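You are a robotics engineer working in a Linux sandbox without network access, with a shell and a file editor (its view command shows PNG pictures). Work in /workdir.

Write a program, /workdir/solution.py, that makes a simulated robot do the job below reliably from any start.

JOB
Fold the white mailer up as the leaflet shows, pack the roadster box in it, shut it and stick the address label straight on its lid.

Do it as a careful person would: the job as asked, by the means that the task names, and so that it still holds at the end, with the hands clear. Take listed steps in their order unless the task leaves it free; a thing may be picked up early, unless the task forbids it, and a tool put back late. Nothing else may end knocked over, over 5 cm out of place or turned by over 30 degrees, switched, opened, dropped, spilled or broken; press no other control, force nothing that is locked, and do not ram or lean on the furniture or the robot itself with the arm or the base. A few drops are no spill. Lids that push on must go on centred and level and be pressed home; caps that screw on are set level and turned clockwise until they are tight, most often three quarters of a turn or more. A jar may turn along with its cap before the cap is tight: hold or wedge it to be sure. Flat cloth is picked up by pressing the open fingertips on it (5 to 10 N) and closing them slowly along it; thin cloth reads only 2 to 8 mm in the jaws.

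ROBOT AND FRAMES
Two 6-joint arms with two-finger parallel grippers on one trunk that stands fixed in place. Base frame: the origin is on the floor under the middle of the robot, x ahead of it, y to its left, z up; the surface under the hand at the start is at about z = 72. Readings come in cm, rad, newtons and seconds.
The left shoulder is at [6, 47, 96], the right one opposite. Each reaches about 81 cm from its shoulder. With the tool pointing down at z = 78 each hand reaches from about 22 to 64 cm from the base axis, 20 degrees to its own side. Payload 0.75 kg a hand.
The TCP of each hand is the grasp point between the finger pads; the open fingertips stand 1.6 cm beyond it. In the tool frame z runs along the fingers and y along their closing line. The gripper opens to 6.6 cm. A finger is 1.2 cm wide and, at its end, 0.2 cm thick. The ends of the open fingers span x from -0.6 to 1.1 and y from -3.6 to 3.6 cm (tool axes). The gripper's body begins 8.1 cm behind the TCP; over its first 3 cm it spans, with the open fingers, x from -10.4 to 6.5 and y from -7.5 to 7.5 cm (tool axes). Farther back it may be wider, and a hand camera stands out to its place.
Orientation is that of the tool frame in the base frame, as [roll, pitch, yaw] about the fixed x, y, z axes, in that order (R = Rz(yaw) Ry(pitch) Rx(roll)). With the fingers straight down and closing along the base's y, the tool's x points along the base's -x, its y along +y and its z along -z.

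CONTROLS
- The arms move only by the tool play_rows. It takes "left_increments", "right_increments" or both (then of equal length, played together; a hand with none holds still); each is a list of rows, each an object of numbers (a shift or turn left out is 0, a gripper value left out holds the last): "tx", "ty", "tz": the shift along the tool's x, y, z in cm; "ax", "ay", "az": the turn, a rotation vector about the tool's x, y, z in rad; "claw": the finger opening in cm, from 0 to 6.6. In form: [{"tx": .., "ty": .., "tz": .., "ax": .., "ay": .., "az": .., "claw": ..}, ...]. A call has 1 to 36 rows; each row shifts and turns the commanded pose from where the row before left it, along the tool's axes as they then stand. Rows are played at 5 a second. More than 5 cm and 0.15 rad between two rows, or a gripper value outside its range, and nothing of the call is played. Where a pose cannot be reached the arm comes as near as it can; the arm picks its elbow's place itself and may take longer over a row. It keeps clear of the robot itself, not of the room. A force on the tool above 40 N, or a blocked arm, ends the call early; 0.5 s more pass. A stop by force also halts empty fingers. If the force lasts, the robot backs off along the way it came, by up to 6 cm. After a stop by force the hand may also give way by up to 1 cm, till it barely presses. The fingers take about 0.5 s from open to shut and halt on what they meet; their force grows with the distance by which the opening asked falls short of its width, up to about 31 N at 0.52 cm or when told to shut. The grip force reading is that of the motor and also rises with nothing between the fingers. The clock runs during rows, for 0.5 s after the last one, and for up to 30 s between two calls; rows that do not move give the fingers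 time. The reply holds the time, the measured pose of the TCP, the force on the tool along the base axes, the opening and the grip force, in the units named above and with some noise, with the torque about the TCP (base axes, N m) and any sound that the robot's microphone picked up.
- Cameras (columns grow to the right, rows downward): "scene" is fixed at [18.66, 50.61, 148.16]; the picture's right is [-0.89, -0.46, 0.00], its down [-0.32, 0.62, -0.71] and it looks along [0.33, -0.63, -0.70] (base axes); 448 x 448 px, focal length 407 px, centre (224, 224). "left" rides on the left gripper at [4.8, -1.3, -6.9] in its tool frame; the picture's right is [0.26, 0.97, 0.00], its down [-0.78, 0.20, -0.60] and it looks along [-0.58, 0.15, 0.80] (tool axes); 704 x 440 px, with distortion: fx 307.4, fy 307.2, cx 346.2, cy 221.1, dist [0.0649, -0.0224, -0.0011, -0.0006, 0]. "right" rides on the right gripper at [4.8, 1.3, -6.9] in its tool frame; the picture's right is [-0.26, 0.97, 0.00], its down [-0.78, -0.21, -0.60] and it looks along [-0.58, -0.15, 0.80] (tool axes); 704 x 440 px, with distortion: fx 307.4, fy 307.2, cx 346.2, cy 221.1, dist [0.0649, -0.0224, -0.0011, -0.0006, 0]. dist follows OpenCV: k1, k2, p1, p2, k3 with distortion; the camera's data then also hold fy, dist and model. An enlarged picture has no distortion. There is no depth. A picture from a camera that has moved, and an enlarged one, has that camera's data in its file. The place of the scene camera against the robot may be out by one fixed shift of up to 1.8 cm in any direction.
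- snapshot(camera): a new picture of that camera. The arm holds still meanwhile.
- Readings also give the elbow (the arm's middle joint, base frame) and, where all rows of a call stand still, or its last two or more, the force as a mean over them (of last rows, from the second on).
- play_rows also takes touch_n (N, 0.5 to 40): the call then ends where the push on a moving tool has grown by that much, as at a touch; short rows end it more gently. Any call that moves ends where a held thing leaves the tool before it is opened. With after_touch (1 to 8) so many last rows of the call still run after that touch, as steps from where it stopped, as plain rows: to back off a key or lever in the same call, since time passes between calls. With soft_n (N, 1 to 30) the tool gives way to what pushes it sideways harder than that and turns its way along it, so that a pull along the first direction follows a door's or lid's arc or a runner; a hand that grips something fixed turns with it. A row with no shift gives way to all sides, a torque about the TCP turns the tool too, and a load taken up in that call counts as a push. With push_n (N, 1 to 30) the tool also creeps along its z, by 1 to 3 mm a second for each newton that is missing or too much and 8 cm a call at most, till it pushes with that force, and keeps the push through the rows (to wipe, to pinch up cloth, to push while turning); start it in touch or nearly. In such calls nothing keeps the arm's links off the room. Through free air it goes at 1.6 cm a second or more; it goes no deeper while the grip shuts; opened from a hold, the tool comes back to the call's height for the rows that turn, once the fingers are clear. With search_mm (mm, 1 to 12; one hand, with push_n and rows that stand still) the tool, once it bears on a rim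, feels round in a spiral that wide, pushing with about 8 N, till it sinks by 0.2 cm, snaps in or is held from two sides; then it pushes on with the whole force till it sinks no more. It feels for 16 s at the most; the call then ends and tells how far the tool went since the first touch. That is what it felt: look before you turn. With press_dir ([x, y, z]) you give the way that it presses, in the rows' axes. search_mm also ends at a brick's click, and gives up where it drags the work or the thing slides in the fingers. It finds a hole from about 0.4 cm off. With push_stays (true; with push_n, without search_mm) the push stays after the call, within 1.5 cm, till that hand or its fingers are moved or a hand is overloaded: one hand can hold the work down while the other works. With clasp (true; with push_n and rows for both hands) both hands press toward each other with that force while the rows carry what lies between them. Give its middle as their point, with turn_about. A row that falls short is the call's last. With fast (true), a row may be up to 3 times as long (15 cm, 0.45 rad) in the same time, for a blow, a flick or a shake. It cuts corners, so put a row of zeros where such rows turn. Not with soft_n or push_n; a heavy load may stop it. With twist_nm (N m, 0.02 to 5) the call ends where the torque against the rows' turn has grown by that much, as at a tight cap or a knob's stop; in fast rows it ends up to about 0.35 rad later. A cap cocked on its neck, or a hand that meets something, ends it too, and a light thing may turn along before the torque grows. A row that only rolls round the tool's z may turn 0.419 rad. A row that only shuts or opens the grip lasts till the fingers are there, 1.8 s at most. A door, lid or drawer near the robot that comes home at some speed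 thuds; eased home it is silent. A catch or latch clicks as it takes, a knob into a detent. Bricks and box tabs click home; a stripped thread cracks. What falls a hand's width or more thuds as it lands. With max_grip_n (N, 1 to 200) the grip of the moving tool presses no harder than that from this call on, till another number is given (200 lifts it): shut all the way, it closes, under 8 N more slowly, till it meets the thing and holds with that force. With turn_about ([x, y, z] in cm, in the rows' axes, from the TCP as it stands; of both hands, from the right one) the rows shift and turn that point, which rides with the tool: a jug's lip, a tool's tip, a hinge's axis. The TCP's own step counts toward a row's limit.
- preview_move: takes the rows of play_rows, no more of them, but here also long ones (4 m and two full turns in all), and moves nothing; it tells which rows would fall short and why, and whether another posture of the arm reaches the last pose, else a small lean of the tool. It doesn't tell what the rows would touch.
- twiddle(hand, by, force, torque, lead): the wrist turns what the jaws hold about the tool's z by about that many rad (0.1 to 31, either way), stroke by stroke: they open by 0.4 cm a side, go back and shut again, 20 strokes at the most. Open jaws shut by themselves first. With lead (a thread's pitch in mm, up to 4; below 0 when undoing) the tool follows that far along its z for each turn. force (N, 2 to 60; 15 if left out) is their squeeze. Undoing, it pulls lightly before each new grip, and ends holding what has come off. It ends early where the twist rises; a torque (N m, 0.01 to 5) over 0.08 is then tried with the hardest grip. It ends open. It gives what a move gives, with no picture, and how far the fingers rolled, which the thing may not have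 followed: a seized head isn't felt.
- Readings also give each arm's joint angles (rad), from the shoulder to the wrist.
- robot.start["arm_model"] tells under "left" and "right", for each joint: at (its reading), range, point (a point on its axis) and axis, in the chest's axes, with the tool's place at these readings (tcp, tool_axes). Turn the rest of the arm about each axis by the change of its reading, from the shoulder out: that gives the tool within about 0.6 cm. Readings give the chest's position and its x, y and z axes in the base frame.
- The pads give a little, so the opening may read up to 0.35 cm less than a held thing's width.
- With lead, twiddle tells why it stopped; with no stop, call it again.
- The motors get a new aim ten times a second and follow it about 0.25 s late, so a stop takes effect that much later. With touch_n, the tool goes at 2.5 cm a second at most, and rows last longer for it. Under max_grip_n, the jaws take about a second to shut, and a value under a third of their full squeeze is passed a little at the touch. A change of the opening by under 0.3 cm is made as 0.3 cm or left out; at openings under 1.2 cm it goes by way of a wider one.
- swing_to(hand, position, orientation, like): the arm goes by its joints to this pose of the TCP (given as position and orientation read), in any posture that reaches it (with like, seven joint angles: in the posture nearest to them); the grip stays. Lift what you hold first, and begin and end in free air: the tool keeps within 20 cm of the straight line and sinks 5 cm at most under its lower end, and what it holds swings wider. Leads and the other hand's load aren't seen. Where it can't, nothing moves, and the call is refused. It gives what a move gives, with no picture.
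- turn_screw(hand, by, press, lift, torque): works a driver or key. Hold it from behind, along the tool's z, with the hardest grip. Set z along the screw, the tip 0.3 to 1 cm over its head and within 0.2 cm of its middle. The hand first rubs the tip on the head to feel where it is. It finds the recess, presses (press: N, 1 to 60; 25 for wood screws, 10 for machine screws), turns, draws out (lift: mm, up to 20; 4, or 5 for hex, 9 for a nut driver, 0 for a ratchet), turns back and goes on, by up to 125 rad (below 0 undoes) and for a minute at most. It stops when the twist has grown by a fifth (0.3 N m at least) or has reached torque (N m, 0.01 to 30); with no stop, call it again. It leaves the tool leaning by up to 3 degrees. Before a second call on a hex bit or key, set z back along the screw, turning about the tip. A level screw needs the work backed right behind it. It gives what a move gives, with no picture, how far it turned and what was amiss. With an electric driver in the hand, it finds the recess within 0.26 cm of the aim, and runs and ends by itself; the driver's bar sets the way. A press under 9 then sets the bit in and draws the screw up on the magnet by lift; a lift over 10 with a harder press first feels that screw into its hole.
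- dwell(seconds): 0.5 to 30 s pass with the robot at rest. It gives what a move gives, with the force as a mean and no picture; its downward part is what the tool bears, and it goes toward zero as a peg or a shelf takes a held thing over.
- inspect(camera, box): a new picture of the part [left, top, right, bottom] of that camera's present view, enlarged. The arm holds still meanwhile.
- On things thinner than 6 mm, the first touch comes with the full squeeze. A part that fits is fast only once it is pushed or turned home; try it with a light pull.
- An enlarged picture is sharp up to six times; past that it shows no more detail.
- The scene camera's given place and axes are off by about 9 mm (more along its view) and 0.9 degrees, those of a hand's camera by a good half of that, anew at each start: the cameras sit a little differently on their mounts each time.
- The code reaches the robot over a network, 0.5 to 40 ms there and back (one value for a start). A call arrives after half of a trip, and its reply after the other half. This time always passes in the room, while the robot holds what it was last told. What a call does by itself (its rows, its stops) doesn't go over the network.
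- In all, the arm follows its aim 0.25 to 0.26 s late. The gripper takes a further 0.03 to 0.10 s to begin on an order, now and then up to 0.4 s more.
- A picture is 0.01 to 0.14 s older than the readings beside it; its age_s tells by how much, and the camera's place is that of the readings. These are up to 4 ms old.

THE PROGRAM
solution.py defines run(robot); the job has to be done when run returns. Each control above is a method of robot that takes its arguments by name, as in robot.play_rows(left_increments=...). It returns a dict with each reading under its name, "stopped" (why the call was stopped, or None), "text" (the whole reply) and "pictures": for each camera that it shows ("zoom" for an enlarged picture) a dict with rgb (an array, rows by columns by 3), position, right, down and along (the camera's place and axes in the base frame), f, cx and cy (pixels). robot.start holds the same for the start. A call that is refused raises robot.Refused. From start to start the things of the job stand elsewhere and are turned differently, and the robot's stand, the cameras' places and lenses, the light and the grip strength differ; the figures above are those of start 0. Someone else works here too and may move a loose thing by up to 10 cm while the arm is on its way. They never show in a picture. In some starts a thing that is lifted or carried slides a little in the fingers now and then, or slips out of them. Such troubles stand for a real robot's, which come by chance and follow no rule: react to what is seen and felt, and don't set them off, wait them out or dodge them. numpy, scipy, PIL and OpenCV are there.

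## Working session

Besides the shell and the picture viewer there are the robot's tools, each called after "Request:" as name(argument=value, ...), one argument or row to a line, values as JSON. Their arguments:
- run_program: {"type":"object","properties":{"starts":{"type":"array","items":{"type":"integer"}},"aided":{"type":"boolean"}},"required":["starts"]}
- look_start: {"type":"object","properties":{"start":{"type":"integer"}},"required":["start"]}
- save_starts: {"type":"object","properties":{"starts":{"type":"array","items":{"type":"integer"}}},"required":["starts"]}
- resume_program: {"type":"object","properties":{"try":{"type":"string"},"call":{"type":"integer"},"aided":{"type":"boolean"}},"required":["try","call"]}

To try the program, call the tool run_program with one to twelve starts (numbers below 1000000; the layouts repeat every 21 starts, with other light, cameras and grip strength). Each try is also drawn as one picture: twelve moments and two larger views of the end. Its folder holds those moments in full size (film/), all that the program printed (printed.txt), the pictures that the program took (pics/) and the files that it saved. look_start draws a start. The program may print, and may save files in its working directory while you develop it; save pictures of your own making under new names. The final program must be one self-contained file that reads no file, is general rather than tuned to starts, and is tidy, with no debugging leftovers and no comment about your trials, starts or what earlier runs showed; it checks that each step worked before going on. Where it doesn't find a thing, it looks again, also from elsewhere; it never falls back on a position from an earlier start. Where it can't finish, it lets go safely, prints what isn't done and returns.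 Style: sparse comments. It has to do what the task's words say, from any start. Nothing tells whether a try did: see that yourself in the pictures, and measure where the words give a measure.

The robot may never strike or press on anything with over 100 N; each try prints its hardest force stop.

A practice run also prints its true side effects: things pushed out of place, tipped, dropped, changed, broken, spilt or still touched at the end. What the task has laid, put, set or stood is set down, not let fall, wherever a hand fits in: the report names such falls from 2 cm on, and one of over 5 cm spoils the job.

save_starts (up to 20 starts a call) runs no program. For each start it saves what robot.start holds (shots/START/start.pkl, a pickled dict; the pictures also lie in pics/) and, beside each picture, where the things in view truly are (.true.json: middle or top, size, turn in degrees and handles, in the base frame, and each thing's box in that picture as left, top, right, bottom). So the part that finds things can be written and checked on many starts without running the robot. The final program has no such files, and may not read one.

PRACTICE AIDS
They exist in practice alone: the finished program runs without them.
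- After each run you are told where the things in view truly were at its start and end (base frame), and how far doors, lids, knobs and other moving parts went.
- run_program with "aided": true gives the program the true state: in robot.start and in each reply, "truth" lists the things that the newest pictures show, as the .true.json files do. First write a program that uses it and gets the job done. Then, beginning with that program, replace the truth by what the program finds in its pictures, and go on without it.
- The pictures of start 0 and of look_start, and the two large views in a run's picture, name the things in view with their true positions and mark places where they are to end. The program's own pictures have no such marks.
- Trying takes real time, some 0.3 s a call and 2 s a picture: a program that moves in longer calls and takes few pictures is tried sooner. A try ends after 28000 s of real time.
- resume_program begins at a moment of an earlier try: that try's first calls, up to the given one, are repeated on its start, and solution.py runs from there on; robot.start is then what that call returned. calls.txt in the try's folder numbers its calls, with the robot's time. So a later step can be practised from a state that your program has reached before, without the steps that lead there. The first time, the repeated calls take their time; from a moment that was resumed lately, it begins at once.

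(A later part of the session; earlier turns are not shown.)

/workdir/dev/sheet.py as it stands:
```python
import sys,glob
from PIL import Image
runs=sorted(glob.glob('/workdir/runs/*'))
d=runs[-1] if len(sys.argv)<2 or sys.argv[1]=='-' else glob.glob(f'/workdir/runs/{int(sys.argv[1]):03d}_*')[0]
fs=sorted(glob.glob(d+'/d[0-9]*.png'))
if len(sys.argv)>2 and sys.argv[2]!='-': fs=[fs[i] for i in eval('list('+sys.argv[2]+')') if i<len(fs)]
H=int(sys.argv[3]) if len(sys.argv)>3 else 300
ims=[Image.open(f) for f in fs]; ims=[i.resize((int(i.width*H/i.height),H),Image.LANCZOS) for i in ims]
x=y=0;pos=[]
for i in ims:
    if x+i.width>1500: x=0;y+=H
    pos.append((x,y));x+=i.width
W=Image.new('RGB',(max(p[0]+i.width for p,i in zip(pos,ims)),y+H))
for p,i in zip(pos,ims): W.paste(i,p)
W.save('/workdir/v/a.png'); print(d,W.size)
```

```bash
cd /workdir; ls; ls dev; wc -l dev/*.py; cat dev/mk.sh dev/show.sh; cat dev/kin.py dev/arm.py
```

```text
__pycache__
dev
pics
runs
shots
solution.py
start0
v
arm.py
base0.py
dbg.py
e1.py
e2.py
e3.py
e4.py
e5.py
e6.py
e7.py
fit.pkl
fit2.pkl
geo.py
kin.py
mk.sh
ops0.py
rect.py
sheet.py
show.sh
t1.py
t2.py
t3.py
t4.py
t5.py
t6.py
t7.py
t8.py
t9.py
  128 dev/arm.py
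   46 dev/base0.py
   60 dev/dbg.py
   24 dev/e1.py
   44 dev/e2.py
   31 dev/e3.py
   23 dev/e4.py
   37 dev/e5.py
   10 dev/e6.py
   20 dev/e7.py
   26 dev/geo.py
   48 dev/kin.py
   47 dev/ops0.py
   19 dev/rect.py
   15 dev/sheet.py
   24 dev/t1.py
   63 dev/t2.py
   11 dev/t3.py
   35 dev/t4.py
   23 dev/t5.py
   17 dev/t6.py
   12 dev/t7.py
   11 dev/t8.py
    8 dev/t9.py
  782 total
#!/bin/bash
cd /workdir/dev; cat kin.py arm.py geo.py dbg.py "$@" > ../solution.py; python3 -m py_compile ../solution.py
#!/bin/bash
cd /workdir; d=$(ls -d runs/* | tail -1); cat $d/log.txt; python3 dev/sheet.py - "${1:--}" ${2:-250}
import numpy as np, cv2, json, pickle, time
from scipy.spatial.transform import Rotation as Rot
from PIL import Image
np.set_printoptions(precision=2, suppress=True, linewidth=200)

def C(a): return np.cos(np.radians(a))
def S(a): return np.sin(np.radians(a))
def rx(a): return np.array([[1, 0, 0], [0, C(a), -S(a)], [0, S(a), C(a)]])
def ry(a): return np.array([[C(a), 0, S(a)], [0, 1, 0], [-S(a), 0, C(a)]])
def rz(a): return np.array([[C(a), -S(a), 0], [S(a), C(a), 0], [0, 0, 1]])
def unit(v): v = np.array(v, float); return v / np.linalg.norm(v)
def frame(z, y):
    z = unit(z); y = np.array(y, float); y = unit(y - z * (y @ z))
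    return np.column_stack([np.cross(y, z), y, z])
DOWN = frame([0, 0, -1], [0, 1, 0])
FLANGE = ry(-90) @ DOWN
SIDE = {"left": -1, "right": 1}
UPPER, BEND, FORE, HAND = np.hypot(30, 5.955), np.arctan2(5.955, 30), 30.0, 20.0
def shoulder(h): return np.array([6, -47 * SIDE[h], 96.0])
def links(h, q):
    """A point on each joint's axis, the axes, and the tool's axes."""
    s = SIDE[h]; d = np.degrees(q)
    Z = rz(s * d[0]); A = Z @ ry(d[1] + d[2] - 90); B = A @ rx(s * d[3]); D = B @ ry(d[4])
    o = shoulder(h); e = o + UPPER * Z @ [np.sin(q[1] + BEND), 0, np.cos(q[1] + BEND)]; w = e + FORE * A[:, 0]
    return np.array([o, o, e, w, w, w]), np.array([s * Z[:, 2], Z[:, 1], Z[:, 1], s * A[:, 0], B[:, 1], s * D[:, 0]]), D @ rx(s * d[5]) @ FLANGE
def fk(h, q):
    at, _, R = links(h, q)
    return at[5] + HAND * R[:, 2], R
def wrap(a): return (a + np.pi) % (2 * np.pi) - np.pi
def ik(h, p, R, near):
    s = SIDE[h]
    w = p - HAND * R[:, 2] - shoulder(h)
    yaw = np.arctan2(w[1], w[0]); r = np.hypot(w[0], w[1]); D = np.hypot(r, w[2])
    if D > UPPER + FORE - 0.05: return None
    a = np.arccos((UPPER ** 2 + D * D - FORE ** 2) / (2 * UPPER * D)); b = np.arccos((FORE ** 2 + D * D - UPPER ** 2) / (2 * FORE * D))
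    el = np.arctan2(w[2], r)
    q1 = np.pi / 2 - el - a - BEND; pitch = b - el
    W = (rz(np.degrees(yaw)) @ ry(np.degrees(pitch))).T @ R @ FLANGE.T
    best = None
    for k in (1, -1):
        q5 = k * np.arccos(np.clip(W[0, 0], -1, 1))
        q = np.array([s * yaw, q1, pitch + np.pi / 2 - q1, s * np.arctan2(k * W[1, 0], -k * W[2, 0]), q5, s * np.arctan2(k * W[0, 1], k * W[0, 2])])
        q[[3, 5]] = near[[3, 5]] + wrap(q[[3, 5]] - near[[3, 5]])
        if best is None or np.abs(q - near).sum() < np.abs(best - near).sum(): best = q
    return best
def joints(r, h): return np.delete(np.array(r[h + "_joint angles"], float), 2)
def pose_of(r, h): return np.array(r[h + "_position"], float), Rot.from_euler("xyz", r[h + "_orientation"]).as_matrix()
def angle(R): return np.degrees(np.linalg.norm(Rot.from_matrix(R).as_rotvec()))

KEYS = ("tx", "ty", "tz", "ax", "ay", "az", "claw")
TIP = np.array([0.25, 0, 1.6])
def rv(x): return Rot.from_rotvec(x).as_matrix()
def log3(R): return Rot.from_matrix(R).as_rotvec()
STIFF = np.array([170, 330, 300, 35, 100, 35])
LIMITS = np.array([[-3.05, -1.81, .04, -3.05, -1.83, -3.05], [3.05, 1.22, 3.1, 3.05, 2.19, 3.05]])
ZERO = np.zeros(3)
def jac(h, q):
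    at, axes, R = links(h, q)
    return np.cross(axes, at[5] + R @ (TIP + [0, 0, HAND]) - at).T / 100

class Arm:
    def __init__(s, h, start):
        s.h = h
        s.q = joints(start, h)
        s.cal = np.zeros(12)
        s.learnt = np.zeros((2, 6))
        s.read(start)
        s.cmd = pose_of(start, h); s.qc = s.q.copy(); s.qd = s.q.copy()
        s.claw = min(start[h + "_grip_width"], 6.6)
        s.goal = s.pose()
        s.run = np.zeros(6); s.f = ZERO; s.ff = np.zeros(6)
    def read(s, r):
        q = joints(r, s.h); q2 = ik(s.h, *pose_of(r, s.h), q)
        s.q = q2 if q2 is not None and np.abs(q2 - q).max() < .01 else q
        s.force = np.array(r[s.h + "_force"]); s.width = r[s.h + "_grip_width"]
    def lag(s, q):
        """How far each joint comes to rest from its command after moving up (row 0) or down (row 1)."""
        at, axes, R = links(s.h, q)
        lever = lambda p, n: -np.cross(axes, p - at)[:, 2] * (np.arange(6) < n)
        load = .0981 * (.75 * lever(at[2], 2) + .4 * lever(at[3], 3) + .9 * lever(at[5] + R @ [-1, 0, 7], 6))
        sag = load * [0, .185, .11, .35, .38, .3]; band = np.abs(load) * [0, .1, .045, 0, 0, 0] + [.18, .5, .35, .1, .28, .15]
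        return np.radians([sag - band, sag + band]) + s.learnt
    def learn(s):
        miss = s.q - s.qc - s.lag(s.q)
        for j in np.flatnonzero(np.abs(s.run) > .012):
            k = int(s.run[j] < 0); d = np.clip(miss[k, j], -.015, .015)
            s.learnt[k, j] += .3 * d
    def base(s):
        B = rv(s.cal[9:12]); c = np.array([35, 0, 72.])
        return B, c - B @ c + s.cal[6:9]
    def pose(s, q=None):
        p, R = fk(s.h, (s.q if q is None else q) + s.cal[:6]); B, t = s.base()
        return B @ (p + R @ TIP) + t, B @ R
    def solve(s, p, R, near):
        B, t = s.base()
        q = ik(s.h, B.T @ (p - R @ TIP - t), B.T @ R, near + s.cal[:6])
        return None if q is None else q - s.cal[:6]

DATA = []
class Stopped(Exception): pass
class Rig:
    def __init__(s, robot):
        s.robot = robot; s.last = robot.start
        s.arm = {h: Arm(h, robot.start) for h in SIDE}
    def took(s, r):
        s.last = r
        for a in s.arm.values(): a.read(r)
        return r
    def move(s, speed=10., free=True, wait=0, **kw):
        paths = {h: kw.pop(h) for h in SIDE if h in kw}
        n = max(len(p) for p in paths.values())
        pts = {h: [] for h in paths}
        cur = {h: (*s.arm[h].goal, s.arm[h].claw, s.arm[h].f) for h in paths}
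        for i in range(n):
            nxt = {}
            for h, path in paths.items():
                w = path[min(i, len(path) - 1)]
                nxt[h] = (np.array(w[0], float), cur[h][1] if len(w) < 2 or w[1] is None else w[1], cur[h][2] if len(w) < 3 or w[2] is None else w[2], ZERO if len(w) < 4 else np.array(w[3], float))
            m = max(1, *[int(np.ceil(max(np.linalg.norm(nxt[h][0] - cur[h][0]) / (speed / 5), angle(cur[h][1].T @ nxt[h][1]) / min(5.5, speed * .8), np.linalg.norm(nxt[h][3] - cur[h][3]) / max(4, speed)) - 1e-6)) for h in paths])
            for h in paths:
                (p0, R0, c0, f0), (p1, R1, c1, f1) = cur[h], nxt[h]; d = log3(R0.T @ R1)
                pts[h] += [(p0 + (p1 - p0) * k / m, R0 @ rv(d * k / m), c0 + (c1 - c0) * k / m, f0 + (f1 - f0) * k / m) for k in range(1, m + 1)]
            cur = nxt
        plan = {}
        for h in paths:
            a = s.arm[h]; q, e, run = a.qd, a.qc - a.qd - a.ff, a.run.copy(); plan[h] = [(a.cmd, a.claw)]
            for p, R, c, f in pts[h] + pts[h][-1:] * wait:
                q2 = a.solve(p, R, q)
                if q2 is None: raise RuntimeError(f"{h} cannot reach {p}")
                d = q2 - q; q = q2
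                run = np.where(d * run < -1e-12, d, run + d); lag = a.lag(q)
                e = e + np.clip(np.where(run > 0, -lag[0], -lag[1]) - e, -.03, .03) * np.clip(np.abs(run) / .003, 0, 1)
                ff = jac(h, q + a.cal[:6]).T @ f / STIFF if f.any() else np.zeros(6)
                plan[h].append((fk(h, q + e + ff), c))
            pts[h] = plan[h][-1][0], q, q + e + ff, (p, R), c, run, f, ff
        rows = {h: [] for h in paths}
        for i in range(1, len(plan[h])):
            step = {h: (plan[h][i - 1][0][1].T @ (plan[h][i][0][0] - plan[h][i - 1][0][0]), log3(plan[h][i - 1][0][1].T @ plan[h][i][0][1])) for h in paths}
            n = 1 + int(max(max(np.linalg.norm(t) / 4.8, np.linalg.norm(w) / .14) for t, w in step.values()))
            for h, (t, w) in step.items():
                rows[h] += [dict(zip(KEYS, map(float, [*(rv(-w * k / n) @ t / n), *(w / n), np.clip(plan[h][i][1], 0, 6.6)]))) for k in range(n)]
        for i in range(0, len(rows[h]), 36):
            r = s.took(s.robot.play_rows(**{h + "_increments": rows[h][i:i + 36] for h in rows}, **kw))
            if r["stopped"]: raise Stopped(r["stopped"])
        for h in paths:
            a = s.arm[h]; a.cmd, a.qd, a.qc, a.goal, a.claw, a.run, a.f, a.ff = pts[h]
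            if np.linalg.norm(a.pose()[0] - a.goal[0]) > (1.5 if free else 3.5): raise Stopped(f"the {h} hand did not get there " + r["text"].split("\n")[-1])
            if free and not a.f.any():
                DATA.append((h, a.qc.copy(), a.q.copy(), a.run.copy(), a.qd.copy(), a.force.copy(), speed)); a.learn()
    def touch(s, h, way, most, force=3., speed=1.5):
        """Moves straight on till the tool meets something, and tells whether it did."""
        a = s.arm[h]; p, R = a.cmd; n = int(np.ceil(most * 5 / speed)); was = pose_of(s.last, h)[0]
        r = s.took(s.robot.play_rows(**{h + "_increments": [dict(zip(KEYS, map(float, R.T @ way * most / n)))] * n}, touch_n=force))
        if r["stopped"] and "as was asked" not in r["stopped"]: raise Stopped(r["stopped"])
        a.cmd = p + way * ((pose_of(r, h)[0] - was) @ way - .3 if r["stopped"] else most), R
        a.qc = ik(h, *a.cmd, a.qc); a.qd = a.q.copy(); a.goal = a.pose()
        return bool(r["stopped"])
    def posture(s, h, p, R):
        a = s.arm[h]; best = None
        for near in ([0, 0, 0, 0, 1, 0], [0, 0, 0, 1.5, 1, 0], [0, 0, 0, -1.5, 1, 0], [0, 0, 0, 0, -1, 0], [0, 0, 0, 2.5, 1, -2.5], [0, 0, 0, -2.5, 1, 2.5]):
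            q = a.solve(p, R, np.array(near, float))
            if q is None: raise RuntimeError(f"{h} cannot reach {p}")
            q[[3, 5]] = wrap(q[[3, 5]])
            cost = np.abs(q[3]) * 1.2 + np.abs(q[5]) * .3 + (q[4] < 0) * 1.5 + 100 * ((q < LIMITS[0] + .15) | (q > LIMITS[1] - .15)).sum()
            if best is None or cost < best[0]: best = cost, q
        return best[1]
    def swing(s, h, p, R, claw=None, f=None):
        s.swing_joints(h, s.posture(h, p, R)); s.arm[h].goal = p, R
        if claw is not None: s.arm[h].claw = claw
    def swing_joints(s, h, q):
        a = s.arm[h]; run = q - a.q; lag = a.lag(q); qc = q - np.where(run > 0, lag[0], lag[1]); cmd = fk(h, qc)
        r = s.took(s.robot.swing_to(hand=h, position=cmd[0].tolist(), orientation=Rot.from_matrix(cmd[1]).as_euler("xyz").tolist(), like=np.insert(qc, 2, 0).tolist()))
        if r["stopped"]: raise Stopped(r["stopped"])
        a.cmd, a.qc, a.qd, a.run, a.goal, a.f, a.ff = cmd, qc, q, run, a.pose(q), ZERO, np.zeros(6)
        DATA.append((h, a.qc.copy(), a.q.copy(), a.run.copy(), a.qd.copy(), a.force.copy(), -1))
    def sync(s, h): s.swing_joints(h, s.arm[h].q.copy())
```

```bash
cd /workdir; cat dev/geo.py dev/dbg.py dev/ops0.py dev/e6.py
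```

```text
U, V, UP = np.eye(3)
HANDS = {1: "right", -1: "left"}
def tool(back, cam):
    """Tool axes from the way toward the wrist and the side on which the camera rides."""
    z = -unit(back); x = unit(cam - z * (np.dot(cam, z)))
    return np.column_stack([x, np.cross(z, x), z])
def lean(by, az):
    """Tool leaning by so many degrees toward an azimuth (from +u, toward +v), camera underneath."""
    d = np.array([C(az), S(az), 0])
    return tool(S(by) * d + C(by) * UP, d - UP * 1e-3 if by < 80 else -UP)
def mirror(R):
    return np.diag([-1., 1, 1]) @ R @ np.diag([1., -1, 1])
class Side:
    """Mailer coordinates for one hand, mirrored for the left one."""
    def __init__(s, M, sign): s.R, s.t = M; s.sign = sign; s.h = HANDS[sign]; s.m = np.array([sign, 1, 1.])
    def __call__(s, p, R=None, claw=None, f=ZERO):
        if R is not None: R = s.R @ (R if s.sign > 0 else mirror(R))
        return s.R @ (s.m * p) + s.t, R, claw, s.R @ (s.m * f)
def tipat(p, R, w, side):
    """Where the middle between the tips has to be for the finger on that side to have its tip at p."""
    y = R[:, 1] * np.sign(R[:, 1] @ side)
    return np.array(p, float) - y * w / 2
def low(R):
    """How far the lowest corner of a fingertip lies under its middle."""
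    return .6 * abs(R[2, 0])

SHORT = lambda n: "".join(w[0] for w in n.replace("white mailer ", "").split()).upper() if n not in ("white mailer lid",) else "LID"
class Dbg:
    def __init__(s, g):
        s.g = g; s.n = 0; s.T = {}; s.sc = g.robot.start["pictures"].get("scene"); s.note(g.robot.start)
    def note(s, r):
        new = {t["name"]: t for t in r.get("truth", [])}; s.T.update(new)
        return " ".join(f"{SHORT(n)}={t['now']:.0f}" for n, t in sorted(new.items()) if "now" in t and abs(t["now"]) > .5) + (f" M={new['white mailer']['centre']} {new['white mailer']['yaw']} t{new['white mailer']['tilt']}" if "white mailer" in new else "")
    def M(s):
        m = s.T["white mailer"]; return rz(m["yaw"]), np.array([*m["centre"][:2], 72.0])
    def shot(s, tag, cam="scene", at=None, w=60):
        if cam == "scene":
            if s.sc is None: s.sc = s.g.robot.snapshot(camera="scene")["pictures"]["scene"]
            P = s.M()[1] + [0, 0, 3] if at is None else at
            d = P - s.sc["position"]; c = np.array([d @ s.sc["right"], d @ s.sc["down"]]) / (d @ s.sc["along"]) * s.sc["f"] + 224
            c = np.clip(c, w, 448 - w)
            r = s.g.robot.inspect(camera="scene", box=[int(c[0] - w), int(c[1] - w), int(c[0] + w), int(c[1] + w)]); im = r["pictures"]["zoom"]["rgb"]
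        else:
            r = s.g.robot.snapshot(camera=cam); im = r["pictures"][cam]["rgb"]
        im = np.ascontiguousarray(im).copy(); cv2.putText(im, f"{s.n} {tag}", (5, 20), 0, .7, (255, 255, 0), 2)
        Image.fromarray(im).save(f"d{s.n:03d}.png"); print(f"[{s.n}] {tag}:", s.note(r)); s.n += 1
    def at(s, h, tag=""):
        a = s.g.arm[h]; R, t = s.M(); p = a.pose()[0]
        print("   ", tag, h[0], "tip", R.T @ (p - t), "err", R.T @ (p - a.goal[0]), "F", (R.T @ a.force).round(1), "w", a.width)
CAL8 = dict(left=[1.44, .62, -.49, -5.93, -.56, .87, -.56, -.6, -.06, .37, -.78, -.65], right=[-.46, -.58, .65, 1.17, .74, -1.32, .53, -.02, .07, -.18, -.02, -.01])
def cal8(g):
    for h, c in CAL8.items():
        c = np.array(c); c[:6] = np.radians(c[:6]); c[9:] = np.radians(c[9:]); g.arm[h].cal = c; g.arm[h].goal = g.arm[h].pose()
_log = open("log.txt", "w", buffering=1)
_print = print
def print(*a, **k): _print(*a, **k, file=_log)
def _box(lo, hi, st=1.5):
    ax = [np.linspace(a, b, max(2, int((b - a) / st) + 2)) for a, b in zip(lo, hi)]
    return np.stack(np.meshgrid(*ax), -1).reshape(-1, 3)
BODY = np.vstack([_box([-3.2, -7.5, -12.7], [3.2, 7.5, -8.3]), _box([3, -3, -11], [6.3, 3, -7.5]), _box([-11.2, -2.5, -14.7], [-3, 2.5, -10.7]), _box([-3.5, -3.5, -23], [3.5, 3.5, -12.7])])
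def cloud(p, R, w):
    f = [[sx * min(.6 + .33 * s_, 2.7), sy * (w / 2 + t * min(.2 + .42 * s_, 2.5)), -s_] for s_ in np.arange(0, 8.4, .7) for sx in (-1, 0, 1) for sy in (-1, 1) for t in (0, 1)]
    return np.vstack([BODY, f]) @ R.T + p
def gap(g, h, path):
    from scipy.spatial import cKDTree
    o = g.arm["left" if h == "right" else "right"]; T = cKDTree(cloud(*o.goal, o.claw)); a = g.arm[h]; R, c = a.goal[1], a.claw; d = []; z = []; q = a.qd; Q = []
    for w in path:
        R = R if len(w) < 2 or w[1] is None else w[1]; c = c if len(w) < 3 or w[2] is None else w[2]
        P = cloud(w[0], R, c); d.append(T.query(P)[0].min()); z.append(P[:len(BODY), 2].min() - 72); q = a.solve(w[0], R, q); Q.append(q)
        if q is None: return f"unreachable {w[0]}"
    Q = np.array(Q)
    return f"gap {min(d):.1f} body z {min(z):.1f} q4..6 {Q[:, 3:].min(0).round(1)} {Q[:, 3:].max(0).round(1)}"
def rep(g, m, side, tag):
    a = g.arm[m.h]; p, Q = a.pose(); y = Q[:, 1] * np.sign(Q[:, 1] @ (m.R @ (m.m * side)))
    print("   ", tag, m.m * (m.R.T @ (p + y * a.width / 2 - m.t)), (m.m * (m.R.T @ np.array(g.last.get(m.h + "_mean force", a.force)))).round(1), a.width)
def run(robot):
    g = Rig(robot); cal8(g); d = Dbg(g)
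    if robot.start["t"] > 0:
        for h in SIDE: g.sync(h)
    try: go(g, d)
    except Stopped as e:
        print("STOPPED", e)
        for h in SIDE: d.at(h)
        d.shot("stop"); d.shot("stop", cam="left"); d.shot("stop", cam="right")
    finally: pickle.dump(DATA, open("data.pkl", "wb"))
def home(g, *hands):
    for h in hands: g.swing(h, np.array([33, -28 * SIDE[h], 93.]), DOWN)
def approach(g, m, p, R, w, back=4, up=8):
    h = m.h
    p = np.array(p, float); hi = p - R[:, 2] * back; hi2 = hi + UP * up
    g.swing(h, *m(hi2, R, w))
    g.move(**{h: [m(hi), m(p)]}, speed=12)
def hold(g, m, u, v, by=35, az=0, w=6.6, force=23):
    R = lean(by, az); p = np.array([u, v, .28 + low(R)])
    approach(g, m, p + UP, R, w, 0, 10)
    g.move(**{m.h: [m(p), m(p, f=-force * UP)]}, speed=4, free=False)
def unhold(g, h):
    a = g.arm[h]; p, R = a.pose()
    g.move(**{h: [(p + 3 * UP, R), (p + 11 * UP, R)]}, speed=20)
def leave(g, h, by=6, up=10):
    p, R = g.arm[h].goal
    g.move(**{h: [(p - R[:, 2] * by,), (p - R[:, 2] * by + up * UP,)]}, speed=15)
def pry(g, d, m, E, rad, top, cam=-V, tilt=8, G=4, w=4.5):
    h = m.h; E = np.array([*E, 0.]); n = U; arm = g.arm[h]
    R = tool(C(tilt) * UP + S(tilt) * n, cam)
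    approach(g, m, tipat(E + n * .5 + UP * .9, R, w, n), R, w, 0); print(gap(g, h, [arm.goal]))
    if not g.touch(h, -UP, 2): print("no table")
    rep(g, m, n, f"land"); p = arm.goal[0]; out = m(n)[0] - m(ZERO)[0]
    arm.claw = 0; F = -.7 * G * out
    g.move(**{h: [(p - UP * .15, None, 0, F)]}, speed=3, free=False, wait=3, max_grip_n=G); rep(g, m, n, f"push")
    g.move(**{h: [(p + out * rad * (C(a) - 1) + UP * rad * S(a), None, 0, F + UP) for a in np.linspace(0, top, 4)[1:]]}, speed=5, free=False); rep(g, m, n, f"lift")
    d.shot('pried', at=m(E)[0], w=50)
    arm.claw = 6.6; g.move(**{h: [(arm.goal[0] + out + UP,)]}, max_grip_n=200, free=False)
def wallpt(sv, u, r, a, off=0):
    return np.array([u, sv * (5.26 + r * C(a) + off * S(a)), .14 + r * S(a) - off * C(a)])
def raise_wall(g, d, m, o, sv):
    h = m.h; arm = g.arm[h]
    pry(g, d, m, (13.17, 6.8 * sv), 4.67, 38)
    R = tool([C(33), 0, S(33)], -V)
    def at(p, f=ZERO): return m(tipat(p, R, 6.6, -UP), R, 6.6, f)
    def arc(a, F=0, u=7.3):
        r = np.interp(a, [10, 35], [3.5, 3.9])
        return at(wallpt(sv, u, r, a, .14) + [0, sv * .6 * np.clip((175 - a) / 60, 0, 1), .17 * (a > 90)], F * np.array([0, -sv * S(a), C(a)]))
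    g.swing(h, *at([16, sv * 8.4, 4])[:3]); g.move(**{h: [at([14.3, sv * 8.5, .8])]}, speed=8); d.at(h); d.shot('ready', cam=h)
    g.move(**{h: [at([13.3, sv * 8.6, .45]), at([11, sv * 9.3, .42])]}, speed=4); rep(g, m, -UP, "low")
    g.move(**{h: [at([9, sv * 9.3, .42]), arc(9, 4, 8.5), arc(15, 7, 7.8), arc(22, 8, 7)]}, speed=4, free=False); d.at(h); d.shot("22", cam=o.h)
    for A in ((35,), (50,), (65, 80), (95, 110), (125, 135), (145,)):
        print(gap(g, h, [arc(a) for a in A]))
        g.move(**{h: [arc(a, 7) for a in A]}, speed=4, free=False); d.at(h, A); d.at(o.h, "   holder"); d.shot(f"{A[-1]}", cam="scene", w=90)
    g.took(g.robot.dwell(seconds=10))
    g.move(**{h: [arc(a) for a in (130, 110, 90, 70, 55)]}, speed=5, free=False)
    leave(g, h, 7, 5)
def go(g, d):
    home(g, "left", "right"); d.shot("start")
    o = Side(d.M(), -1)
    hold(g, o, -3, -1.9, 48, -55); d.shot("held")
    raise_wall(g, d, Side(d.M(), 1), o, 1); home(g, "right"); d.shot("back up")
    unhold(g, "left"); d.shot("free")
    o = Side(d.M(), -1)
    hold(g, o, -3, 1.3, 35, -15, 2.4); d.shot("held")
    raise_wall(g, d, Side(d.M(), 1), o, -1); home(g, "right"); d.shot("front up")
    unhold(g, "left"); home(g, "left"); d.shot("free")
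```

View /workdir/start0/pics/000_scene.png

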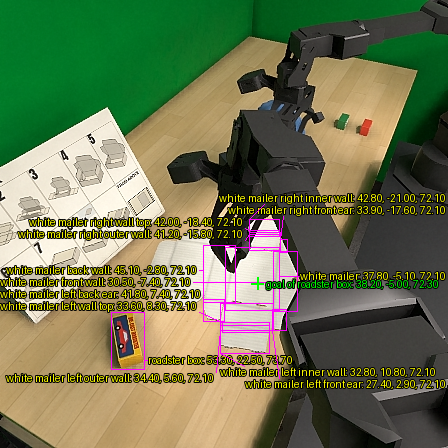

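```bash
cd /workdir; ls v runs runs/034* ; cat runs/034*/log.txt; cat runs/034*/calls.txt | head -50; cat dev/sheet.py dev/t2.py dev/t4.py dev/rect.py
```

```text
runs:
002_start8
003_start8
004_start8
005_start8
006_start8
007_start8
008_start8
009_start8
010_start8
011_start8
012_start8
013_start8
014_start8
015_start8
016_start8
017_start8
018_start8
019_start8
020_start8
021_start8
022_start8
023_start8
024_start8
025_start8
026_start8
027_start8
028_start8
029_start8
030_start3
030_start8
031_start8
032_start8
033_start12
033_start5
033_start8
034_start8

runs/034_start8:
calls.txt
d000.png
d001.png
d002.png
d003.png
d004.png
d005.png
d006.png
d007.png
d008.png
d009.png
d010.png
d011.png
d012.png
d013.png
d014.png
data.pkl
film
film.png
log.txt
pics
printed.txt
solution.py

v:
a.png
b.png
scenes0.png
scenes1.png
[0] start:  M=[37.9, -1.5, 72.1] -85.0 t0
[1] held:  M=[37.9, -1.5, 72.1] -85.0 t0
gap 6.7 body z 8.2 q4..6 [0.1 0.9 0.5] [0.1 0.9 0.5]
    land [13.69  6.67  0.23] [ 1.  -0.5  1.2] 4.48
    push [11.89  6.89  0.63] [-0.4  1.7  0.2] 2.24
    lift [9.88 6.64 4.01] [-0.  -0.3 -3.9] 0.0
[2] pried: RBE=1 M=[37.5, -0.6, 72.1] -82.0 t0
     r tip [13.89  8.06  3.55] err [ 0.02 -0.04 -0.02] F [ 0.8 -5.4  2.7] w 6.61
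[3] ready: RBE=1 M=[37.5, -0.6, 72.1] -82.0 t0
    low [11.13  9.35  0.39] [ 2.5 -5.6  3.1] 6.61
     r tip [5.97 9.38 5.27] err [-0.67  0.06  1.11] F [ 1.3 -0.3 -3. ] w 6.61
[4] 22: RBE=1 M=[36.7, 1.3, 72.2] -72.0 t0
gap 9.6 body z 3.3 q4..6 [ 1.4  0.9 -0.6] [ 1.4  0.9 -0.6]
    (35,) r tip [9.85 7.81 5.7 ] err [-0.6  -0.13  0.67] F [-2.5  6.6 -4.9] w 6.61
       holder l tip [ 5.54 -2.43  0.74] err [ 0.01 -0.18  0.01] F [-0.3 -0.1  0.1] w 6.61
[5] 35: RBE=1 M=[36.7, 1.3, 72.1] -72.0 t0
gap 8.8 body z 4.0 q4..6 [ 1.4  0.9 -0.6] [ 1.4  0.9 -0.6]
    (50,) r tip [9.52 6.75 6.21] err [-0.78 -0.54  0.4 ] F [-0.7  7.1 -4.3] w 6.61
       holder l tip [ 5.54 -2.43  0.74] err [ 0.01 -0.18  0.01] F [ 0.1  0.1 -0.3] w 6.61
[6] 50: RBE=1 M=[36.7, 1.3, 72.1] -72.0 t0
gap 7.3 body z 4.6 q4..6 [ 1.4  0.9 -0.6] [ 1.4  0.9 -0.6]
    (65, 80) r tip [9.12 4.53 6.54] err [-0.77 -1.01 -0.19] F [-1.4  6.4 -3.5] w 6.61
       holder l tip [ 5.54 -2.43  0.74] err [ 0.01 -0.18  0.01] F [-0.  -0.4  0.8] w 6.61
[7] 80: RBE=1 M=[36.7, 1.3, 72.1] -72.0 t0
gap 6.3 body z 5.0 q4..6 [ 1.4  0.9 -0.7] [ 1.5  0.9 -0.6]
    (95, 110) r tip [8.83 2.29 5.99] err [-0.61 -1.29 -0.8 ] F [-2.1  5.6 -4.1] w 6.61
       holder l tip [ 5.55 -2.42  0.74] err [ 0.02 -0.17  0.01] F [ 0.3  0.  -0.1] w 6.61
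[8] 110: RBE=1 M=[36.7, 1.3, 72.1] -72.0 t0
gap 5.1 body z 4.2 q4..6 [ 1.5  0.8 -0.8] [ 1.5  0.8 -0.7]
    (125, 135) r tip [8.83 0.77 5.05] err [-0.24 -1.19 -0.89] F [-1.4  4.5 -4.9] w 6.61
       holder l tip [ 5.55 -2.42  0.74] err [ 0.02 -0.17  0.01] F [-0.2 -0.   0. ] w 6.61
[9] 135: RBE=1 M=[36.7, 1.3, 72.1] -72.0 t0
gap 4.7 body z 3.7 q4..6 [ 1.5  0.8 -0.8] [ 1.5  0.8 -0.8]
    (145,) r tip [8.85 0.36 4.66] err [-0.1  -1.06 -0.77] F [-0.8  3.1  0.5] w 6.61
       holder l tip [ 5.55 -2.42  0.74] err [ 0.02 -0.17  0.01] F [-0.5  0.4 -0.1] w 6.61
[10] 145: RBE=1 M=[36.7, 1.3, 72.1] -72.0 t0
[11] back up: RBE=1 M=[36.7, 1.3, 72.1] -72.0 t0
STOPPED the left hand did not get there chest axes: [[1.0, 0.0, 0.0], [0.0, 1.0, 0.0], [0.0, 0.0, 1.0]]
     l tip [ 6.87 -2.64 16.11] err [ 1.32 -0.21  4.38] F [ 1.2  0.8 -2. ] w 6.61
     r tip [ 26.65 -12.62  21.01] err [-0.07 -0.05  0.01] F [-0.5  5.1 -1.7] w 6.61
[12] stop: RBE=1 M=[36.7, 1.3, 72.1] -72.0 t0
[13] stop: RBE=1 M=[36.7, 1.3, 72.1] -72.0 t0
[14] stop: RBE=1 M=[36.7, 1.3, 72.1] -72.0 t0
1 1.5 s swing_to
2 2.9 s swing_to
3 3.0 s inspect
4 5.2 s swing_to
5 7.1 s play_rows
6 9.2 s play_rows
7 9.3 s inspect
8 11.0 s swing_to
9 12.6 s play_rows
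10 14.1 s play_rows
11 15.7 s play_rows
12 17.5 s play_rows
13 17.5 s inspect
14 18.9 s play_rows
15 21.0 s swing_to
16 22.1 s play_rows
17 22.2 s snapshot
18 24.2 s play_rows
19 26.1 s play_rows
20 26.2 s snapshot
21 27.4 s play_rows
22 27.4 s inspect
23 28.6 s play_rows
24 28.7 s inspect
25 30.2 s play_rows
26 30.2 s inspect
27 31.7 s play_rows
28 31.8 s inspect
29 33.1 s play_rows
30 33.1 s inspect
31 34.0 s play_rows
32 34.0 s inspect
33 44.7 s dwell
34 47.3 s play_rows
35 48.8 s play_rows
36 51.0 s swing_to
37 51.0 s inspect
38 52.5 s play_rows
39 52.5 s inspect
40 52.8 s snapshot
41 53.0 s snapshot
import sys,glob
from PIL import Image
runs=sorted(glob.glob('/workdir/runs/*'))
d=runs[-1] if len(sys.argv)<2 or sys.argv[1]=='-' else glob.glob(f'/workdir/runs/{int(sys.argv[1]):03d}_*')[0]
fs=sorted(glob.glob(d+'/d[0-9]*.png'))
if len(sys.argv)>2 and sys.argv[2]!='-': fs=[fs[i] for i in eval('list('+sys.argv[2]+')') if i<len(fs)]
H=int(sys.argv[3]) if len(sys.argv)>3 else 300
ims=[Image.open(f) for f in fs]; ims=[i.resize((int(i.width*H/i.height),H),Image.LANCZOS) for i in ims]
x=y=0;pos=[]
for i in ims:
    if x+i.width>1500: x=0;y+=H
    pos.append((x,y));x+=i.width
W=Image.new('RGB',(max(p[0]+i.width for p,i in zip(pos,ims)),y+H))
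for p,i in zip(pos,ims): W.paste(i,p)
W.save('/workdir/v/a.png'); print(d,W.size)
from kin import *
from rect import *
from scipy.optimize import least_squares
from scipy.ndimage import map_coordinates, gaussian_filter
HALF=np.array([(0,-9.0),(.5,-9.13),(.87,-9.5),(1,-10.0),(8.5,-10.0),(8.5,-9.85),(10.8,-9.65),(13.1,-8.2),(13.1,-5.85),(12.7,-5.45),(8.5,-5.45),(8.5,-5.3),(13.6,-5.3),(13.6,-4.9),(18.7,-4.6),(18.7,-3.65),(19,-3.45),(19,-1.85),(18.7,-1.65),
(18.7,1.65),(19,1.85),(19,3.45),(18.7,3.65),(18.7,4.6),(13.6,4.9),(13.6,5.3),(8.5,5.3),(8.5,5.45),(12.7,5.45),(13.1,5.85),(13.1,8.2),(10.8,9.65),(8.5,9.85),(8.5,10.07),(7.7,10.07),(7.7,10.4),(8.5,10.6),(9.2,11.1),(9.8,11.9),(11.3,14.7),(11.3,18.2),(7.7,19.5),(7.7,20.2),(7.1,20.2),(7.1,22.3),(6.85,23.3),(6.1,24.05),(5.1,24.3),(0,24.3)])
SLOT=np.array([(7.85,1.6),(7.85,3.7),(8.3,3.7),(8.3,1.6),(7.85,1.6)])
def samples(H,S,step=.25):
    P=[];N=[];I=[];k=0
    for poly,flips in ((H,[(1,1),(-1,1)]),(S,[(1,1),(-1,1),(1,-1),(-1,-1)])):
        for a,b in zip(poly[:-1],poly[1:]):
            L=np.linalg.norm(b-a); d=(b-a)/L; n=np.array([d[1],-d[0]])
            if L>.5:
              for t in np.arange(.15,L-.149,step):
                for f in flips: P.append((a+d*t)*f);N.append(n*f);I.append((k,t/L))
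            k+=1
    return np.c_[np.array(P),np.zeros(len(P))],np.c_[np.array(N),np.zeros(len(P))],np.array(I)
def cam_in(pic,M):
    c=dict(pic); R,t=M
    c['position']=R.T@(pic['position']-t)
    for k in('right','down','along'): c[k]=R.T@pic[k]
    return c
def moved(c,x):
    c=dict(c);R=Rot.from_rotvec(x[3:]).as_matrix();c['position']=c['position']+x[:3]
    for k in('right','down','along'): c[k]=R@c[k]
    return c
def edges(c,P,N,rng,B,dark):
    q=proj(c,P); n=proj(c,P+.05*N)-q; sc=np.linalg.norm(n,axis=1); n/=sc[:,None]
    t=proj(c,P+.05*np.c_[-N[:,1],N[:,0],N[:,2]])-q; m=np.c_[t[:,1],-t[:,0]]; m/=np.linalg.norm(m,axis=1)[:,None]; m*=np.sign((m*n).sum(1))[:,None]
    s=np.arange(-rng,rng+.1,.5); xy=q[:,None]+s[None,:,None]*m[:,None]-.5
    v=map_coordinates(B,[xy[...,1],xy[...,0]],order=1,mode='nearest')
    g=(v[:,:-2]-v[:,2:]); j=g[:,1:-1].argmax(1)+1; i=np.arange(len(j))
    a,b,d=g[i,j-1],g[i,j],g[i,j+1]; off=s[j+1]+.25*np.clip((a-d)/(a-2*b+d-1e-9),-1,1)
    e=q+off[:,None]*m
    ok=(b>6)&(e[:,0]>3)&(e[:,0]<700)&(e[:,1]>3)&(e[:,1]<436)&((P-c['position'])@c['along']>3)
    ok[ok]&=~dark[e[ok,1].astype(int),e[ok,0].astype(int)]
    return e,m,ok,(m*n).sum(1)*sc/.05
def fit(c,P,N):
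    B=c['rgb'][...,2].astype(float)
    dark=cv2.dilate(cv2.morphologyEx((c['rgb'].max(2)<65).astype('u1'),cv2.MORPH_OPEN,np.ones((7,7))),np.ones((11,11)))>0
    Bs=gaussian_filter(B,.7)
    for rng in (35,25,15,10,6,4,3,3):
        e,m,ok,sc=edges(c,P,N,rng,Bs,dark)
        r=least_squares(lambda x:((proj(moved(c,x),P[ok])-e[ok])*m[ok]).sum(1),np.zeros(6),loss='cauchy',f_scale=rng/6)
        c=moved(c,r.x)
    res=((e-proj(c,P))*m).sum(1)
    return c,res,ok,sc
if __name__=='__main__':
    st,log=pickle.load(open('../runs/006_start8/log.pkl','rb'))
    M=(rz(-84.85),np.array([37.9,-1.5,72.3]))
    P,N,I=samples(HALF,SLOT)
    out=[];D=[]
    for e in log:
        if 'pic' not in e: continue
        c0=cam_in(e['pic'],M); c,res,ok,sc=fit(c0,P,N)
        R0=np.c_[c0['right'],c0['down'],c0['along']];R1=np.c_[c['right'],c['down'],c['along']]
        print(e['h'][0],ok.sum(),np.median(abs(res[ok])).round(2),M[0]@(c['position']-c0['position']),M[0]@np.degrees(Rot.from_matrix(R1@R0.T).as_rotvec()),end=' | ' if len(out)%2==0 else '\n')
        out.append((e,c0,c,np.median(abs(res[ok]))))
        if out[-1][3]<.6: D.append(np.where(ok,res/sc,np.nan))
    D=np.array(D); A=np.r_[HALF[:-1],SLOT[:-1]];Bq=np.r_[HALF[1:],SLOT[1:]]
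    for k in np.unique(I[:,0]).astype(int):
        print(A[k],Bq[k],[np.nanmedian(D[:,(I[:,0]==k)&((I[:,1]>=.5)==b)]).round(2).item() for b in (0,1)],end='; ')
    pickle.dump(out,open('fit.pkl','wb'))
from kin import *
from scipy.optimize import least_squares
D=pickle.load(open('fit2.pkl','rb'))
for h in SIDE:
    d=[x for x in D if x[0]['h']==h]
    rows=[]
    for e,pc,Rc in d:
        p,R=pose_of(e['r2'],h); c=e['pic']; Rn=np.c_[c['right'],c['down'],c['along']]
        rows.append((R.T@(c['position']-p),Rot.from_matrix(R.T@Rn).as_rotvec()))
    cp=np.mean([r[0] for r in rows],0); cR=Rot.from_rotvec(np.mean([r[1] for r in rows],0)).as_matrix()
    print(h,cp,np.std([r[0] for r in rows],0), cR.round(4).tolist())
    def torque(q):
        # gravity torque of a unit mass at tool centre about each joint
        T=[]
        p0,R0=fk(h,q); z0=(p0-12*R0[:,2])[2]
        for j in range(6):
            dq=np.zeros(6);dq[j]=1e-4;p1,R1=fk(h,q+dq);T.append(-((p1-12*R1[:,2])[2]-z0)/1e-4)
        return np.array(T)
    TQ=[torque(joints(e['r2'],h)) for e,_,_ in d]
    for name,mask in dict(off=[1,0,0,0,0,0],offcam=[1,1,0,0,0,0],tool=[0,0,0,0,0,1],toolcam=[0,1,0,0,0,0],sag=[1,1,1,0,0,0],back=[1,1,0,1,0,0],base=[1,1,0,0,1,0],all=[1,1,1,1,1,0]).items():
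        mask=np.repeat(mask,6).astype(bool)
        def f(y):
            x=np.zeros(36);x[mask]=y; r=[]
            for (e,pc,Rc),tq in zip(d,TQ):
                q=joints(e['r2'],h); s=np.sign(e['qs'][-1]-q)
                p,R=fk(h,q+np.radians(x[:6]+x[12:18]*tq/30+x[18:24]*s))
                B=Rot.from_rotvec(np.radians(x[27:30])).as_matrix(); p=B@(p-[35,0,72])+[35,0,72]+x[24:27];R=B@R
                p=p+x[30:33];R=Rot.from_rotvec(np.radians(x[33:36])).as_matrix()@R
                pm=p+R@(cp+x[6:9]);Rm=R@Rot.from_rotvec(np.radians(x[9:12])).as_matrix()@cR
                r.append(np.r_[pc+Rc@cR.T@(-cp+[0,0,1.6])-(pm+Rm@cR.T@(-cp+[0,0,1.6])),np.degrees(Rot.from_matrix(Rc@Rm.T).as_rotvec())*.3])
            return np.r_[np.ravel(r),y*.03]
        r=least_squares(f,np.zeros(mask.sum()),loss='soft_l1',f_scale=.2); E=r.fun[:6*len(d)].reshape(-1,6)/[1,1,1,.3,.3,.3]
        print(name,'rms',E.std(0),'x',r.x)
    for e,pc,Rc in d[:10]:
        p,R=pose_of(e['r2'],h); Rt=Rc@cR.T; print('   tcp err',pc-Rt@cp-p,'tool-frame',R.T@(pc-Rt@cp-p),np.degrees(Rot.from_matrix(R.T@Rt).as_rotvec()))
import numpy as np, cv2, pickle, json, sys
from PIL import Image
def proj(pic, P):
    d = P - np.array(pic["position"])
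    x, y, z = d @ np.array(pic["right"]), d @ np.array(pic["down"]), d @ np.array(pic["along"])
    x, y = x / z, y / z
    if pic.get("dist") is not None:
        k1, k2, p1, p2, k3 = pic["dist"]; r2 = x * x + y * y
        k = 1 + k1 * r2 + k2 * r2 * r2 + k3 * r2 ** 3
        x, y = x * k + 2 * p1 * x * y + p2 * (r2 + 2 * x * x), y * k + p1 * (r2 + 2 * y * y) + 2 * p2 * x * y
    return np.stack([pic["f"] * x + pic["cx"], pic.get("fy", pic["f"]) * y + pic["cy"]], -1)
def load(path):
    pic = json.load(open(path + ".json")); pic["rgb"] = np.array(Image.open(path + ".png").convert("RGB")); return pic
def rect(pic, c, yaw, z, ur=(-22, 22), vr=(-13, 27), s=25):
    a = np.radians(yaw); U = np.array([np.cos(a), np.sin(a), 0]); V = np.array([-np.sin(a), np.cos(a), 0])
    u, v = np.meshgrid(np.arange(ur[0], ur[1], 1 / s), np.arange(vr[1], vr[0], -1 / s))
    P = np.array([c[0], c[1], z]) + u[..., None] * U + v[..., None] * V
    q = proj(pic, P).astype(np.float32)
    return cv2.remap(pic["rgb"], q[..., 0] - .5, q[..., 1] - .5, cv2.INTER_CUBIC)
```

```bash
cd /workdir; python3 dev/sheet.py 34 "[0,1,2,3,4,9]" 400; ls pics runs/002*/pics runs/003*/pics | head -60
```

```text
/workdir/runs/034_start8 (1280, 1200)
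pics:

runs/002_start8/pics:
000_left.json
000_left.png
000_right.json
000_right.png
000_scene.json
000_scene.png
001_zoom.json
001_zoom.png
002_zoom.json
002_zoom.png
003_zoom.json
003_zoom.png
004_zoom.json
004_zoom.png
005_zoom.json
005_zoom.png
006_zoom.json
006_zoom.png
007_zoom.json
007_zoom.png
008_zoom.json
008_zoom.png

runs/003_start8/pics:
000_left.json
000_left.png
000_right.json
000_right.png
000_scene.json
000_scene.png
003_right.json
003_right.png
004_scene.json
004_scene.png
006_right.json
006_right.png
008_right.json
008_right.png
009_scene.json
009_scene.png
011_right.json
011_right.png
```

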